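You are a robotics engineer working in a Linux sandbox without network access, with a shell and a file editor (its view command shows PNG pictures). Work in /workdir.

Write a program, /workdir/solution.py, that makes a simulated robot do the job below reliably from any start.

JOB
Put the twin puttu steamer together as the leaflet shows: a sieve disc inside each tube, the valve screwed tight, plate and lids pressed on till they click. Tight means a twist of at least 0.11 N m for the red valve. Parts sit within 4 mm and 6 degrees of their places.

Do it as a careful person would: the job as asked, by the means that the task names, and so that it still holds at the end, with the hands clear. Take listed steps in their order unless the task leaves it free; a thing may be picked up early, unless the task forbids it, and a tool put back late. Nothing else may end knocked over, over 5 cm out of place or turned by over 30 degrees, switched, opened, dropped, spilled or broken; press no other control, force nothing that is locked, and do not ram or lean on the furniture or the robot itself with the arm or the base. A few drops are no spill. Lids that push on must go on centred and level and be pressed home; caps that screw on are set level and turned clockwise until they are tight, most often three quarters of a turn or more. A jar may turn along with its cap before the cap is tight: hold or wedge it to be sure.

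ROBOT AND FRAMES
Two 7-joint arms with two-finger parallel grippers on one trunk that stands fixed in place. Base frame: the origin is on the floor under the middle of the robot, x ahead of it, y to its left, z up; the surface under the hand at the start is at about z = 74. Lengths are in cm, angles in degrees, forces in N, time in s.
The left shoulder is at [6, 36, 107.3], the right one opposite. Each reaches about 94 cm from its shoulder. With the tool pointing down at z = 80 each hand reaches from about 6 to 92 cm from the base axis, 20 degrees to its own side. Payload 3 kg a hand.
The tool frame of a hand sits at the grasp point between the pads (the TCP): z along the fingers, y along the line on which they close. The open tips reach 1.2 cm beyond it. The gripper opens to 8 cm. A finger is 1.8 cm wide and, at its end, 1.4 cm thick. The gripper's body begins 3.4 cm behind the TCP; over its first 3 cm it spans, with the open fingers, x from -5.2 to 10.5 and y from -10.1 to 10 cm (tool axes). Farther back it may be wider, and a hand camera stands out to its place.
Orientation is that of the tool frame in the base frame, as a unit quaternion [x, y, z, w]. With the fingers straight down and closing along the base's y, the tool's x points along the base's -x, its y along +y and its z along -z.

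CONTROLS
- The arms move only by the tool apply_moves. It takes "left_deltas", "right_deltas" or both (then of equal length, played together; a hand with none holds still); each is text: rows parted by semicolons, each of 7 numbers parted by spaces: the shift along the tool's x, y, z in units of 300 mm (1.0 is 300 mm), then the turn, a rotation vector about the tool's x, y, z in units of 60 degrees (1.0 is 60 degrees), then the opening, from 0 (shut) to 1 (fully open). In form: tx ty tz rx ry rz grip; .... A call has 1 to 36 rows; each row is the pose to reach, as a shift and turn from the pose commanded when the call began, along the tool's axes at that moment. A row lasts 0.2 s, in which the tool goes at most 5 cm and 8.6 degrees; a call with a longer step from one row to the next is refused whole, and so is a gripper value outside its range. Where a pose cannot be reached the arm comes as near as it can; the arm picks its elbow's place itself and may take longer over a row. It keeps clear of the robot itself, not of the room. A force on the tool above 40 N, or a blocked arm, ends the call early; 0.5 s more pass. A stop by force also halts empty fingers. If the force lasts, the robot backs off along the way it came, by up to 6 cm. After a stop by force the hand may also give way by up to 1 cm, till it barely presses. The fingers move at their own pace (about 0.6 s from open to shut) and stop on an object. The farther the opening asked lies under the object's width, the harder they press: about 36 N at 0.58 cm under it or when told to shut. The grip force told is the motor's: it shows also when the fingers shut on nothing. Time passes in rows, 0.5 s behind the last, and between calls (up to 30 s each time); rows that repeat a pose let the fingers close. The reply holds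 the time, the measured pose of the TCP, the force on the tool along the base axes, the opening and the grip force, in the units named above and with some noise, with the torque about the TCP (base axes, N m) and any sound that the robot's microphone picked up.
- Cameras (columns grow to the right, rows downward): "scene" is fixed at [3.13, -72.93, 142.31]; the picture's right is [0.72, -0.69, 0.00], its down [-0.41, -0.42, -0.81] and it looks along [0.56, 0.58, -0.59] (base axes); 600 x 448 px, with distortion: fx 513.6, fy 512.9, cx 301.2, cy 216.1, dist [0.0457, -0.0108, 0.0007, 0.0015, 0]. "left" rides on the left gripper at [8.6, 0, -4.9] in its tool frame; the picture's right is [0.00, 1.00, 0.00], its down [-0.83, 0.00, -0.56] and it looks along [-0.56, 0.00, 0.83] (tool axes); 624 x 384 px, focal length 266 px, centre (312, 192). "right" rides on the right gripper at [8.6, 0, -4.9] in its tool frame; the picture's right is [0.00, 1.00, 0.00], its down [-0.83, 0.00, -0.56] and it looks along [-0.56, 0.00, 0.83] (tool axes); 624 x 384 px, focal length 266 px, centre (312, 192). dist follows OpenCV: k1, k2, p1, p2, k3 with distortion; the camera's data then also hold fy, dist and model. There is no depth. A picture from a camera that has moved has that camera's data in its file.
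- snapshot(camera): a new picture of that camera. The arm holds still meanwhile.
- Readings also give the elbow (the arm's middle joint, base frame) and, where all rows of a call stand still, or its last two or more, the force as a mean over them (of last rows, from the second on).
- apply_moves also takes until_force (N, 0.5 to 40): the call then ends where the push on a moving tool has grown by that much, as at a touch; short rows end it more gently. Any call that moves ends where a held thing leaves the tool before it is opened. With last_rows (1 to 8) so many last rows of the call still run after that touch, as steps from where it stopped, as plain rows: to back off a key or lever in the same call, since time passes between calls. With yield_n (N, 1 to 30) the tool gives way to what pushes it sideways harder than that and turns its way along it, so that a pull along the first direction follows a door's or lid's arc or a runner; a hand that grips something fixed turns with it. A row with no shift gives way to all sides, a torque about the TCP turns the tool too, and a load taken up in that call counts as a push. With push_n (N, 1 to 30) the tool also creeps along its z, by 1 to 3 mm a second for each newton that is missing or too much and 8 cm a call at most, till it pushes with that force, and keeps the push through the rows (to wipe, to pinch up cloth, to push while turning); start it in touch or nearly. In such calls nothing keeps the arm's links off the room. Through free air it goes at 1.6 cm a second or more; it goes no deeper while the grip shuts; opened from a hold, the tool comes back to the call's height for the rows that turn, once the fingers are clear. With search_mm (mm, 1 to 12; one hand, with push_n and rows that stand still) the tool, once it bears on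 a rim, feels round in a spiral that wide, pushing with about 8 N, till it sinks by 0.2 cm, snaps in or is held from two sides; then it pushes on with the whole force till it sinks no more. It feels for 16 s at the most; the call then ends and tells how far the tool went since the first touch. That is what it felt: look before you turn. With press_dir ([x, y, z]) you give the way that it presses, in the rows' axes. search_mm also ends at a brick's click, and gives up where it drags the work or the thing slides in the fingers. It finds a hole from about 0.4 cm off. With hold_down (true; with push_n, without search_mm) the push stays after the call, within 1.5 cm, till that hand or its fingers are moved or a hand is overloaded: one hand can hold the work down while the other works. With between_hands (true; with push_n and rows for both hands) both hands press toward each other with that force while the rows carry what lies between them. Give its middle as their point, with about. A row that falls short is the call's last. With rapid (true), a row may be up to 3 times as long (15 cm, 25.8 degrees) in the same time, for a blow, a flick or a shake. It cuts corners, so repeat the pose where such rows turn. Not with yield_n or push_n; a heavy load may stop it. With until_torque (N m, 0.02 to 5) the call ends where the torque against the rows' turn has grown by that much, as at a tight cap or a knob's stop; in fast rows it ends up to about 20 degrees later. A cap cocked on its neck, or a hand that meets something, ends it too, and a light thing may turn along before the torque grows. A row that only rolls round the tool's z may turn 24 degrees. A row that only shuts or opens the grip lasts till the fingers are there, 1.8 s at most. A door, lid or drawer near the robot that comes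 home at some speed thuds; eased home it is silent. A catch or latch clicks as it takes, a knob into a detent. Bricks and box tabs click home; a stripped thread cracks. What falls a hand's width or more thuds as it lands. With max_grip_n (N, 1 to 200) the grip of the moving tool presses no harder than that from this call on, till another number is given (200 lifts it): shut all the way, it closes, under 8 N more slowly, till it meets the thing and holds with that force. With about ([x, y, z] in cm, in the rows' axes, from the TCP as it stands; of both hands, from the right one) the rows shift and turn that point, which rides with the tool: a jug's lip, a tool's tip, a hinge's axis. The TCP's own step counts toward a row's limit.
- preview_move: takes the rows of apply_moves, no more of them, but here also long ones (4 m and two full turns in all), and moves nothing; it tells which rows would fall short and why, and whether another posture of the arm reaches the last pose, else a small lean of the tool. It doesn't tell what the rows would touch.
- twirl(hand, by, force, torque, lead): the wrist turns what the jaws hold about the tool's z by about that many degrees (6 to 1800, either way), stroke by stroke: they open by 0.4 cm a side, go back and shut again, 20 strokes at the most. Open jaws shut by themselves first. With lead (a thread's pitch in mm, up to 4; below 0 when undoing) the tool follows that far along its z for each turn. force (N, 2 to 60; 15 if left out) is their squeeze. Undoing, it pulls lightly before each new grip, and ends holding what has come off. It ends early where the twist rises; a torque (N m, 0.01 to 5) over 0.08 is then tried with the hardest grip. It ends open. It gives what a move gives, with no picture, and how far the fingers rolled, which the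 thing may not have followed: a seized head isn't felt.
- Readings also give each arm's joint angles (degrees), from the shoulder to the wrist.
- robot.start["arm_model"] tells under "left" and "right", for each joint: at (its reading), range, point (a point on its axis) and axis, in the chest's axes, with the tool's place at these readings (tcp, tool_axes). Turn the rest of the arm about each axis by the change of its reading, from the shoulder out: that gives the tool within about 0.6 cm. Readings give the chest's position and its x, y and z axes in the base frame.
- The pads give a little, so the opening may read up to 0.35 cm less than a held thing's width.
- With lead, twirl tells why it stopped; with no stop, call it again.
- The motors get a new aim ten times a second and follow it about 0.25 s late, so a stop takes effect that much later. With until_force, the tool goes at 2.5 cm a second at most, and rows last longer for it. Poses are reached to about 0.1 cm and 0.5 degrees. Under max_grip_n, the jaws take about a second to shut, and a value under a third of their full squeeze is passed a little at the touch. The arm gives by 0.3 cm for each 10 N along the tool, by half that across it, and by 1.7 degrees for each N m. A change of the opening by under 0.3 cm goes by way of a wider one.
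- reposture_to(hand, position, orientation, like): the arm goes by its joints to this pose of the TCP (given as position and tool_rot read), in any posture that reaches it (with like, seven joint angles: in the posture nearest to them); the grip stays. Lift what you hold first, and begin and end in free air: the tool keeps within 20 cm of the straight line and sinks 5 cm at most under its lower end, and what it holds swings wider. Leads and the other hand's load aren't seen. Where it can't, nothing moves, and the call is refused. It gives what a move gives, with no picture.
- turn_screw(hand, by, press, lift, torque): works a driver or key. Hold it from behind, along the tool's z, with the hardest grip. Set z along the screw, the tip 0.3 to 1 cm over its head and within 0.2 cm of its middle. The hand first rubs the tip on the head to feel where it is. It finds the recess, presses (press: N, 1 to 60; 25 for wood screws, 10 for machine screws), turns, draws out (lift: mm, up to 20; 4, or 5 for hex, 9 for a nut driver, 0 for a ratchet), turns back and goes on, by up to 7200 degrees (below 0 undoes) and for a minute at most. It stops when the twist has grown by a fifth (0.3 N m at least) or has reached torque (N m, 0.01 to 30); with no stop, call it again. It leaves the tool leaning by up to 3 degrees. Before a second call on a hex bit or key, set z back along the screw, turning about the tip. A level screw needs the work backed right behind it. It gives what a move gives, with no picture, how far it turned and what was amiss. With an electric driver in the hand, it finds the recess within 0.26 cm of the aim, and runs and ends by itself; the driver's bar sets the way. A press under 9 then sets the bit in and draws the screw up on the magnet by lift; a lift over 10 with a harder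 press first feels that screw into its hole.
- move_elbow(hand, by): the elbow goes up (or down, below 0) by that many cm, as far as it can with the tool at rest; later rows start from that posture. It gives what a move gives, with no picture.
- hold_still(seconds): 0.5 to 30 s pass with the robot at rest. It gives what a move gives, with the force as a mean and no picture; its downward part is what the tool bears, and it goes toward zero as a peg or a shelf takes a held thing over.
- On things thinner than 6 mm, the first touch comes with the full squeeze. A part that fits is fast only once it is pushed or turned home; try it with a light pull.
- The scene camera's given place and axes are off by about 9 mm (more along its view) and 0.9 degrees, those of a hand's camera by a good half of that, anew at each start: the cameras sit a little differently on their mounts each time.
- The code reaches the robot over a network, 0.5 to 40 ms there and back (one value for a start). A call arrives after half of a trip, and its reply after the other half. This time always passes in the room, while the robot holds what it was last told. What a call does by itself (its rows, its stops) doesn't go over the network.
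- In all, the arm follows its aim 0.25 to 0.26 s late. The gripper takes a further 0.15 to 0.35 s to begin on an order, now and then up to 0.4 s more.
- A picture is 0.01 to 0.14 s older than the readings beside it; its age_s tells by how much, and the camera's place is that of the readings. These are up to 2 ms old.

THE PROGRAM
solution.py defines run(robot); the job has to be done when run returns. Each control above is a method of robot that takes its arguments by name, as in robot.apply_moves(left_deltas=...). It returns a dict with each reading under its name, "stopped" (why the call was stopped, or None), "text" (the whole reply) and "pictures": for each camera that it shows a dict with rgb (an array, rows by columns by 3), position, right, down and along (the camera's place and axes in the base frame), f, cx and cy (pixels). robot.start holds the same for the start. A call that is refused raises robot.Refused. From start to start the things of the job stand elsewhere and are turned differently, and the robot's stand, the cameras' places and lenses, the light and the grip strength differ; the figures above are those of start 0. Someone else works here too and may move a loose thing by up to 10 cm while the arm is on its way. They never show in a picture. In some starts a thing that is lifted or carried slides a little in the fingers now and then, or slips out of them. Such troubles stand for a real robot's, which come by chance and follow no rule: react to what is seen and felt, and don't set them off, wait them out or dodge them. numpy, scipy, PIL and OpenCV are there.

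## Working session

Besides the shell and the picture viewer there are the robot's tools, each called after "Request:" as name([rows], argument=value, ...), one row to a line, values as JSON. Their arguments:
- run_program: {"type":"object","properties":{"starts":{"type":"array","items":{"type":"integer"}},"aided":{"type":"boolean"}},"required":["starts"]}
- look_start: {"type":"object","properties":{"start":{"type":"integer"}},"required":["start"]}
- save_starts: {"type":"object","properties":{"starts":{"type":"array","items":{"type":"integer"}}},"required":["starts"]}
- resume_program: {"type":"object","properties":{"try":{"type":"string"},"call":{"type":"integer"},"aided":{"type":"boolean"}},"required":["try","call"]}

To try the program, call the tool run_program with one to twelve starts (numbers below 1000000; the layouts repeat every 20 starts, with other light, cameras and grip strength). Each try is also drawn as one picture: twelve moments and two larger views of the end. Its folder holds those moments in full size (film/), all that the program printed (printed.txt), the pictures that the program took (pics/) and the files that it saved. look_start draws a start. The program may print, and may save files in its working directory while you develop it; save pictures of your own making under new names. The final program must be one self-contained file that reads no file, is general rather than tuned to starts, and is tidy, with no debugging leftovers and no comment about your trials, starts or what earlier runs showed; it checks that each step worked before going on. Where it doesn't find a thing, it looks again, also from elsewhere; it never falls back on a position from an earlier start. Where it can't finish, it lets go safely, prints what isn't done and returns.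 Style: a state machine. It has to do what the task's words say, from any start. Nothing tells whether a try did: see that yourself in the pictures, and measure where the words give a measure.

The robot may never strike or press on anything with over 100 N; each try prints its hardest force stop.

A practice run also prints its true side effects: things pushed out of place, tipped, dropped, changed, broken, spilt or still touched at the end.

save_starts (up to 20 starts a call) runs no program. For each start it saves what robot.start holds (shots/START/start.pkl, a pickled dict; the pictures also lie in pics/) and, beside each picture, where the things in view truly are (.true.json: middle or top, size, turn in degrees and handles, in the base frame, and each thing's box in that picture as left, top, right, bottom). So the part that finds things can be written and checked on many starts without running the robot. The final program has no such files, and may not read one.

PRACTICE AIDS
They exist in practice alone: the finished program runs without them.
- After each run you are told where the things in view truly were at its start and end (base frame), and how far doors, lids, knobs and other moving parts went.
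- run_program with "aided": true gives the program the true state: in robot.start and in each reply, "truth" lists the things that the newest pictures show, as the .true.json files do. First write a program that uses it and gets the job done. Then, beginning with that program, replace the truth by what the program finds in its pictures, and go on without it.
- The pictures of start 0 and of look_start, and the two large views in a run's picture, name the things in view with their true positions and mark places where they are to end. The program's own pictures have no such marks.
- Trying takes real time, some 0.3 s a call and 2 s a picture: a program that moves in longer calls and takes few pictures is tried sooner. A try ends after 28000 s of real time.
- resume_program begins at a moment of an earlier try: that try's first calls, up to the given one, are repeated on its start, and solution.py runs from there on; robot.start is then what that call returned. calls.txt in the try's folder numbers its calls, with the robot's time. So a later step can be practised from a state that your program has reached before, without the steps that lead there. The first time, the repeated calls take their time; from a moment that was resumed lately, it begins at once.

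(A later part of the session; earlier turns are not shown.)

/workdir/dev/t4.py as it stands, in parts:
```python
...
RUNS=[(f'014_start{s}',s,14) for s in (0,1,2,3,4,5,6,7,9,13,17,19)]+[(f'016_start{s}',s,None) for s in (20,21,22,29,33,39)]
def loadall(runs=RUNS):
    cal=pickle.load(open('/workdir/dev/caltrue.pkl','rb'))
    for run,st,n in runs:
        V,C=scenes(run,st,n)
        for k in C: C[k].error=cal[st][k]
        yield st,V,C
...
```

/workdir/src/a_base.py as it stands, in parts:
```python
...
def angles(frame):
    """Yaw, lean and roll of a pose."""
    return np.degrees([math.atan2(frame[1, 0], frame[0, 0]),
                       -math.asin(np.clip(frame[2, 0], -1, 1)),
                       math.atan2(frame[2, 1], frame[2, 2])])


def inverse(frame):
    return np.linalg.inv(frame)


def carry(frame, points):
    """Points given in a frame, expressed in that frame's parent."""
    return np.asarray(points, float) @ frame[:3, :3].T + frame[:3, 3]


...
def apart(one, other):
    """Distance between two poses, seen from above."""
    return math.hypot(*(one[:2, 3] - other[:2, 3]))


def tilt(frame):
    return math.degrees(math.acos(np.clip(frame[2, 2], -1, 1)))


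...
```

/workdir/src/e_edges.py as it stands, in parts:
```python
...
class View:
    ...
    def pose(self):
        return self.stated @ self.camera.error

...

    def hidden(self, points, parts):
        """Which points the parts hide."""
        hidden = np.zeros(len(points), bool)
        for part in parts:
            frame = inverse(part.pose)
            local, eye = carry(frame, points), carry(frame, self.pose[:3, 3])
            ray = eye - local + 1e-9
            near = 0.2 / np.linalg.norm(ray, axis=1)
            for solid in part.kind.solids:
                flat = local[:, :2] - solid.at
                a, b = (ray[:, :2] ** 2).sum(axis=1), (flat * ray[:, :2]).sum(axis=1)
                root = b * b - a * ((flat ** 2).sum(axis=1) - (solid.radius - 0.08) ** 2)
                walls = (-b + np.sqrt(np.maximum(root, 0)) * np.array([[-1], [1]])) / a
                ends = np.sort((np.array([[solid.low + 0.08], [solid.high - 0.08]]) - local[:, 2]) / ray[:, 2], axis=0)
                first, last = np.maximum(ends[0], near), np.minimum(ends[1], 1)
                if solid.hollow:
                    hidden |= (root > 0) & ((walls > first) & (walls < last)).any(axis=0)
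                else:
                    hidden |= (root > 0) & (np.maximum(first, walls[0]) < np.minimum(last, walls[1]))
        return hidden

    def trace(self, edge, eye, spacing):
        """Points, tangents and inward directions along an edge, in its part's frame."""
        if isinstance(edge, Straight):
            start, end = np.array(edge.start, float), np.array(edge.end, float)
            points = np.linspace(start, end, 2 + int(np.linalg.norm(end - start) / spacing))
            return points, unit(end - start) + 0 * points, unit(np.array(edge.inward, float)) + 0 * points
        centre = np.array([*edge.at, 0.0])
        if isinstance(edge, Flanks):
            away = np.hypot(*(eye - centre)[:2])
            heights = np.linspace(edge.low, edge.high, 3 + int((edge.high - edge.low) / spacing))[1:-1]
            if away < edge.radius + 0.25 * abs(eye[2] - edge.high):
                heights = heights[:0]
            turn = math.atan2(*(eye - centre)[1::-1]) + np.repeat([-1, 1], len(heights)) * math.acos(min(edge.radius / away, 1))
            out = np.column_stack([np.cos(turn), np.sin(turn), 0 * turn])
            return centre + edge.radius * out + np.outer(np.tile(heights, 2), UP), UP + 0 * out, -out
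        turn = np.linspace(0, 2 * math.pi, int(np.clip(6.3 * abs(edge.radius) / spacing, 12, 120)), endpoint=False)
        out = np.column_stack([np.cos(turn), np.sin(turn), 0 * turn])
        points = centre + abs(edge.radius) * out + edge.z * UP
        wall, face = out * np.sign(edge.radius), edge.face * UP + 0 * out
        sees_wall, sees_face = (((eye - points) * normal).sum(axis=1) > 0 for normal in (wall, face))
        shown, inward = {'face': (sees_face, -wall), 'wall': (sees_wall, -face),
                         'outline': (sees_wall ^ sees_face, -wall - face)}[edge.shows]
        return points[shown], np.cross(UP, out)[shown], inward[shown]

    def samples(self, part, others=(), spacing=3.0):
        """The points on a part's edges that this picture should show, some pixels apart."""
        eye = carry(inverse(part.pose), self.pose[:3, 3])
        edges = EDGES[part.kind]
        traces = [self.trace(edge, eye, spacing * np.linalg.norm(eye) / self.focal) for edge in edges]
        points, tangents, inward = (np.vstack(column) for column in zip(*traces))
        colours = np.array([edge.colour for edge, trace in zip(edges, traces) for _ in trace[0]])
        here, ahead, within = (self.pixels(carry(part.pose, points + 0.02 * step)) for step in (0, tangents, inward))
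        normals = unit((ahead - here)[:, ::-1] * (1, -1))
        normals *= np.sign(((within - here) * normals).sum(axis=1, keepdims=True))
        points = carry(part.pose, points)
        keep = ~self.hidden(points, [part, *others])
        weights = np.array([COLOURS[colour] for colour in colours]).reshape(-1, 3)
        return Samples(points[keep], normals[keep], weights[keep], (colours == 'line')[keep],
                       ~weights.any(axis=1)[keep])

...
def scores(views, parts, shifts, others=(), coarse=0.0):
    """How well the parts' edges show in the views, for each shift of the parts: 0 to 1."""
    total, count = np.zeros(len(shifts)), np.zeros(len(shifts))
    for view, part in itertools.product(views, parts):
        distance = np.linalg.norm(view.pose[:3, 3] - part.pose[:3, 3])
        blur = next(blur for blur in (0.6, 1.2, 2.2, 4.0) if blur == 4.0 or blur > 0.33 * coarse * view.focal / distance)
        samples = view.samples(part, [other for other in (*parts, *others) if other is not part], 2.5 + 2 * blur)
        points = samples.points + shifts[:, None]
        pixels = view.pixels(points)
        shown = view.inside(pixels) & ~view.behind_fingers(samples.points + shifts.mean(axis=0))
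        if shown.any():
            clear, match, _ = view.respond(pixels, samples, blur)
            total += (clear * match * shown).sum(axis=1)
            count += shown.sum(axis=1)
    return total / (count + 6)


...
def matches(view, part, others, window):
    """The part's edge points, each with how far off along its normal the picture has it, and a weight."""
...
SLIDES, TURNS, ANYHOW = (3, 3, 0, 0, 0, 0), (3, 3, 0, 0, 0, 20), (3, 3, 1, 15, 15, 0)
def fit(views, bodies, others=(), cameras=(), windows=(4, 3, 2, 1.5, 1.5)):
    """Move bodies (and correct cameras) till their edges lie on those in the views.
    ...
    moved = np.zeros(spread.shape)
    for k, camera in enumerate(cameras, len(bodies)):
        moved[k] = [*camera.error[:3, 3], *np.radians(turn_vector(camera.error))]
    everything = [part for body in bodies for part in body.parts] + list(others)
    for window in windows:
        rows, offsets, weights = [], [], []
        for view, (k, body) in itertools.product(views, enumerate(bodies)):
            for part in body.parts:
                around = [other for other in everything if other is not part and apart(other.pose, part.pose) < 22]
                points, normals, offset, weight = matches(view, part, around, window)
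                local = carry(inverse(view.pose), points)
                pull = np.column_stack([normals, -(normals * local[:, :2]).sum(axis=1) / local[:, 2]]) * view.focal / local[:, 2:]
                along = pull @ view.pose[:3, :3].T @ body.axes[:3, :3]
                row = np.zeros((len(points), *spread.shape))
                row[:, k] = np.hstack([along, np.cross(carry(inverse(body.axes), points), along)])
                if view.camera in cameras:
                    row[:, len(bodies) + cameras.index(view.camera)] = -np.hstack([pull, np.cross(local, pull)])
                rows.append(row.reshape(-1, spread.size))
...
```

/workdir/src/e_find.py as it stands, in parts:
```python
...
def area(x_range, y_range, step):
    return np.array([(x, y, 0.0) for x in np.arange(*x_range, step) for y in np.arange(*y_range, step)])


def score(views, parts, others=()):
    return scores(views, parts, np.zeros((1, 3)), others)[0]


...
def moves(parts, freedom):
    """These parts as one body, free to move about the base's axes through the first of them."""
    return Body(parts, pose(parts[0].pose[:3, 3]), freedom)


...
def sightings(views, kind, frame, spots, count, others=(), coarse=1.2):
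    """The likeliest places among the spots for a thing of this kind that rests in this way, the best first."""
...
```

```bash
cd /workdir && cat > src/b_world.py <<'E'
# ------------------------------------------------------------------ the steamer's parts

TABLE = 74.0
SOCKETS = ((3.85, 0.0), (-3.85, 0.0))
NIPPLE = (0.0, -5.7)
HANDLE = namedtuple('Handle', 'middle half_width height')(11.0, 2.4, 6.1)

Solid = namedtuple('Solid', 'radius low high bore at', defaults=(-1.0, (0.0, 0.0)))


@dataclass(frozen=True)
class Kind:
    """What the leaflet's parts measure, and how each is held and seated."""
    name: str
    count: int
    solids: tuple
    holds: tuple = ()        # (x, y, z, yaw) of the grasp point in the part's frame
    width: tuple = (0, 0)    # the opening reads between these when the part is held
    opening: float = 8.0     # to reach round the part
    release: float = 8.0     # to let go of it in its seat
    seat: float = 0.0        # its foot when it is home, over the pot's foot
    entry: float = 0.0       # its foot over the seat where it may first touch
    slack: float = 0.5       # it has gone in if it stops no higher than this over the seat
    presses: tuple = ()      # the forces that are tried till it clicks
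    round: bool = True

    @property
    def radius(self):
        return max(solid.radius + math.hypot(*solid.at) for solid in self.solids)

    @property
    def height(self):
        return max(solid.high for solid in self.solids)


POT = Kind('pot', 1, (Solid(9.0, 1.0, 7.0, 8.0), Solid(8.2, 7.0, 9.5, 7.5),
                      *(Solid(2.9, 5.4, 6.4, at=(x, 0.0)) for x in (-9.9, 9.9))), round=False)
GASKET = Kind('gasket', 1, (Solid(8.2, 1.2, 1.45, 7.0), Solid(7.2, 0.0, 1.45, 7.0)),
              holds=((0, 7.58, 1.6, 0), (0, -7.58, 1.6, 0)), width=(0.8, 1.5),
              opening=3.6, release=2.8, seat=8.3, entry=1.2, slack=1.15)
PLATE = Kind('plate', 1, (Solid(8.2, 1.2, 1.5), Solid(6.9, 0.0, 1.2), Solid(0.35, 1.5, 2.7, at=NIPPLE),
                          *(Solid(3.05, 1.5, 3.6, 2.95, at) for at in SOCKETS)),
             holds=tuple((x, y, 3.0, yaw + skew) for x, y in SOCKETS for yaw in (0, 180) for skew in (0, -20, 20)),
             width=(5.7, 6.3), seat=8.6, entry=1.2, slack=0.7, presses=(22.0, 30.0), round=False)
VALVE = Kind('valve', 1, (Solid(1.25, 0.65, 2.6), Solid(0.8, 0.0, 0.65)),
             holds=((0, 0, 1.9, 0),), width=(2.1, 2.75), opening=5.5, release=3.6,
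             seat=10.5, entry=1.0, slack=0.6)
SIEVE = Kind('sieve', 2, (Solid(2.2, 0.0, 0.35), Solid(0.8, 0.35, 3.5)),
             holds=((0, 0, 3.1, 0),), width=(1.2, 1.7), opening=5.0, release=2.2, seat=10.1, entry=2.1)
TUBE = Kind('tube', 2, (Solid(2.55, 0.0, 13.5, 2.45), Solid(2.7, 6.1, 10.55, 2.45)),
            holds=((0, 0, 11.8, 0),), width=(4.9, 5.65), release=7.0, seat=10.1, entry=3.6)
LID = Kind('lid', 2, (Solid(2.85, 0.0, 1.15), Solid(1.0, 1.85, 3.0)),
           holds=((0, 0, 2.7, 0),), width=(1.7, 2.15), opening=5.5, release=4.0,
           seat=22.7, entry=0.9, slack=0.45, presses=(6.0, 8.0))
LEAFLET = Kind('leaflet', 1, (), round=False)
ORDER = (GASKET, PLATE, VALVE, SIEVE, TUBE, LID)


class Part:
    def __init__(self, kind, frame):
        self.kind = kind
        self.pose = frame
        self.slot = None     # its place in the steamer once it is fitted

    def outline(self):
        """Points round the part, in its own frame."""
        turns = np.radians(np.arange(0, 360, 30))
        return np.array([(solid.at[0] + solid.radius * math.cos(turn), solid.at[1] + solid.radius * math.sin(turn), z)
                         for solid in self.kind.solids for z in (solid.low, solid.high) for turn in turns])

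    def columns(self):
        """Upright cylinders (x, y, radius, top) that cover the part."""
        slant = math.sin(math.radians(tilt(self.pose)))
        found = []
        for solid in self.kind.solids:
            steps = 2 + int(slant * (solid.high - solid.low) / 2)
            axis = carry(self.pose, [(*solid.at, z) for z in np.linspace(solid.high, solid.low, steps)])
            for x, y, z in axis[:1] if tilt(self.pose) < 6 else axis:
                found.append((x, y, solid.radius, z + solid.radius * slant))
        return found


class Leaflet(Part):
    """The standing card: its pose is the middle of its front edge, x pointing into it."""
    HALF_WIDTH, HEIGHT, SLOPE = 21.0, 26.5, math.radians(30)

    def __init__(self, frame):
        super().__init__(LEAFLET, frame)

    def distance(self, points):
        x, y, z = carry(inverse(self.pose), points).T
        face = z * math.sin(self.SLOPE) - x * math.cos(self.SLOPE)
        return np.maximum.reduce([face, -x, np.abs(y) - self.HALF_WIDTH, z - self.HEIGHT])


class Obstacles:
    """Things as columns standing on the table, so that going straight up is always safe."""

    def __init__(self, parts, leaflet=None):
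        self.columns = np.array([column for part in parts for column in part.columns()], float).reshape(-1, 4)
        self.leaflet = leaflet

    def distance(self, points):
        x, y, radius, top = self.columns.T
        side = np.hypot(points[:, :1] - x, points[:, 1:2] - y) - radius
        above = points[:, 2:] - top
        both = np.where((side > 0) & (above > 0), np.hypot(side, above), np.maximum(side, above))
        nearest = both.min(axis=1, initial=99.0)
        return np.minimum(nearest, self.leaflet.distance(points)) if self.leaflet else nearest


class World:
    """Where everything was last seen."""

    def __init__(self):
        self.pot = None
        self.leaflet = None
        self.parts = []

    def things(self, without=()):
        return [part for part in [self.pot] + self.parts if part and part not in without]

    def obstacles(self, without=()):
        return Obstacles(self.things(without), self.leaflet)

    def loose(self, kind=None):
        return [part for part in self.parts if part.slot is None and kind in (None, part.kind)]

    def missing(self, kind):
        return kind.count - sum(part.kind is kind for part in self.parts)

    def fitted(self, kind, slot=None):
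        return next((part for part in self.steamer() if part.kind is kind and slot in (None, part.slot)), None)

    def steamer(self):
        return self.things(self.loose())

    def open_slots(self, kind):
        """Where a part of this kind is still wanted; the plate's two ways round are its slots."""
        if kind is PLATE:
            return [] if self.fitted(PLATE) else [0, 1]
        return [slot for slot in range(kind.count) if not self.fitted(kind, slot)]

    def seat(self, kind, slot):
        """The pose that a part has when it is home."""
        if kind in (GASKET, PLATE):
            return self.pot.pose @ pose((0, 0, kind.seat), 180 * slot)
        if kind is LID:
            return self.fitted(TUBE, slot).pose @ pose((0, 0, LID.seat - TUBE.seat))
        at = NIPPLE if kind is VALVE else SOCKETS[slot]
        return self.fitted(PLATE).pose @ pose((*at, kind.seat - PLATE.seat))


E
python3 - <<'E'
s=open('/workdir/src/e_edges.py').read()
a=s.index("    def hidden(self"); b=s.index("    def trace(self")
s=s[:a]+'''    def hidden(self, points, part, margin):
        """Which points a part hides, taken to be larger by the margin."""
        frame = inverse(part.pose)
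        local, eye = carry(frame, points), carry(frame, self.pose[:3, 3])
        ray = eye - local + 1e-9
        hidden = np.zeros(len(points), bool)
        for solid in part.kind.solids:
            ends = np.sort((np.array([[solid.low - margin], [solid.high + margin]]) - local[:, 2]) / ray[:, 2], axis=0)
            first, last = np.clip(ends, 0, 1)
            flat = local[:, :2] - solid.at
            nearest = np.clip(-(flat * ray[:, :2]).sum(axis=1) / (ray[:, :2] ** 2).sum(axis=1), first, last)
            radii = [np.hypot(*(flat + share[:, None] * ray[:, :2]).T) for share in (nearest, first, last)]
            hidden |= (first < last) & (radii[0] < solid.radius + margin) & (np.maximum(*radii[1:]) > solid.bore - margin)
        return hidden

'''+s[b:]
s=s.replace("""        keep = ~self.hidden(points, [part, *others])
""","""        keep = ~self.hidden(points, part, -0.08)
        for other in others:
            if other is not part and apart(other.pose, part.pose) < 22:
                keep &= ~self.hidden(points, other, 0.12)
""")
s=s.replace("view.samples(part, [other for other in (*parts, *others) if other is not part], 2.5 + 2 * blur)","view.samples(part, [*parts, *others], 2.5 + 2 * blur)")
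s=s.replace("""                around = [other for other in everything if other is not part and apart(other.pose, part.pose) < 22]
                points, normals, offset, weight = matches(view, part, around, window)""","""                points, normals, offset, weight = matches(view, part, everything, window)""")
open('/workdir/src/e_edges.py','w').write(s)
E
cat > dev/t10.py <<'E'
__name__='x'; exec(open('/workdir/dev/t4.py').read())
for st,V,C in loadall(RUNS[:12]):
    lf=[t for v in V for t in v.s['truth'] if t['name']=='leaflet']; t0=time.time()
    S=sorted([s for yaw in (-10,0,10) for s in sightings(V[:6],LEAFLET,pose((0,0,TABLE),yaw),area((66,104),(-28,28),1.0),1,coarse=2.5)],key=lambda s:-s.score)
    for s in S: fit(V[:6],[moves([s.part],TURNS)],windows=(10,7,5,3,2))
    print(st,'%.1fs'%(time.time()-t0),[(round(score(V[:6],[s.part]),2),np.round(s.part.pose[:2,3],1).tolist(),round(angles(s.part.pose)[0])) for s in S],lf and ((pose((*lf[0]['centre'][:2],TABLE),lf[0]['yaw']+90)@pose((-9.65,0,0)))[:2,3].round(1),lf[0]['yaw']+90))
E
python3 dev/t10.py 2>&1 | sed 's/np.float64//g'
```

```text
0 1.2s [((0.74), [77.5, -6.3], 1), ((0.74), [77.5, -6.3], 1), ((0.74), [77.5, -6.3], 1)] (array([77.4, -6.3]), 0.0)
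1 1.4s [((0.72), [82.1, -11.4], 0), ((0.31), [83.1, -11.5], 4), ((0.38), [82.9, -11.2], -3)] (array([ 81.8, -11.3]), 0.0)
2 1.1s [((0.81), [81.7, -3.6], 0), ((0.39), [82.6, -3.5], -4), ((0.81), [81.7, -3.6], 0)] (array([81.6, -3.7]), 0.0)
3 1.1s [((0.77), [86.6, 7.7], 1), ((0.77), [86.6, 7.7], 1), ((0.77), [86.6, 7.7], 1)] (array([86.4,  7.6]), 1.0)
4 1.1s [((0.71), [79.8, -2.5], 4), ((0.71), [79.8, -2.5], 4), ((0.22), [83.3, -1.3], -8)] (array([79.6, -2.6]), 4.0)
5 1.3s [((0.82), [90.3, -4.6], 1), ((0.82), [90.3, -4.6], 1), ((0.82), [90.3, -4.6], 1)] (array([90.1, -4.6]), 1.0)
6 1.3s [((0.73), [84.5, -11.8], 2), ((0.73), [84.5, -11.8], 2), ((0.38), [85.2, -11.4], -1)] (array([ 84.3, -11.5]), 2.0)
7 1.1s [((0.76), [80.7, 0.4], 3), ((0.76), [80.7, 0.4], 3), ((0.77), [80.7, 0.4], 3)] (array([80.4,  0.3]), 3.0)
9 1.1s [((0.75), [78.3, -12.7], 7), ((0.75), [78.3, -12.7], 7), ((0.6), [103.9, 26.0], 0)] (array([ 78. , -12.4]), 7.0)
13 1.2s [((0.72), [79.0, 0.3], -2), ((0.26), [81.2, -0.4], 6), ((0.72), [79.0, 0.3], -2)] (array([78.8,  0.4]), -2.0)
17 1.3s [((0.65), [81.4, -1.4], 4), ((0.65), [81.4, -1.4], 4), ((0.2), [85.4, -0.3], -10)] (array([81.1, -1.5]), 4.0)
19 1.4s [((0.72), [86.1, 10.1], 1), ((0.41), [86.8, 10.0], 4), ((0.71), [86.1, 10.0], 1)] (array([85.8,  9.9]), 1.0)
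```

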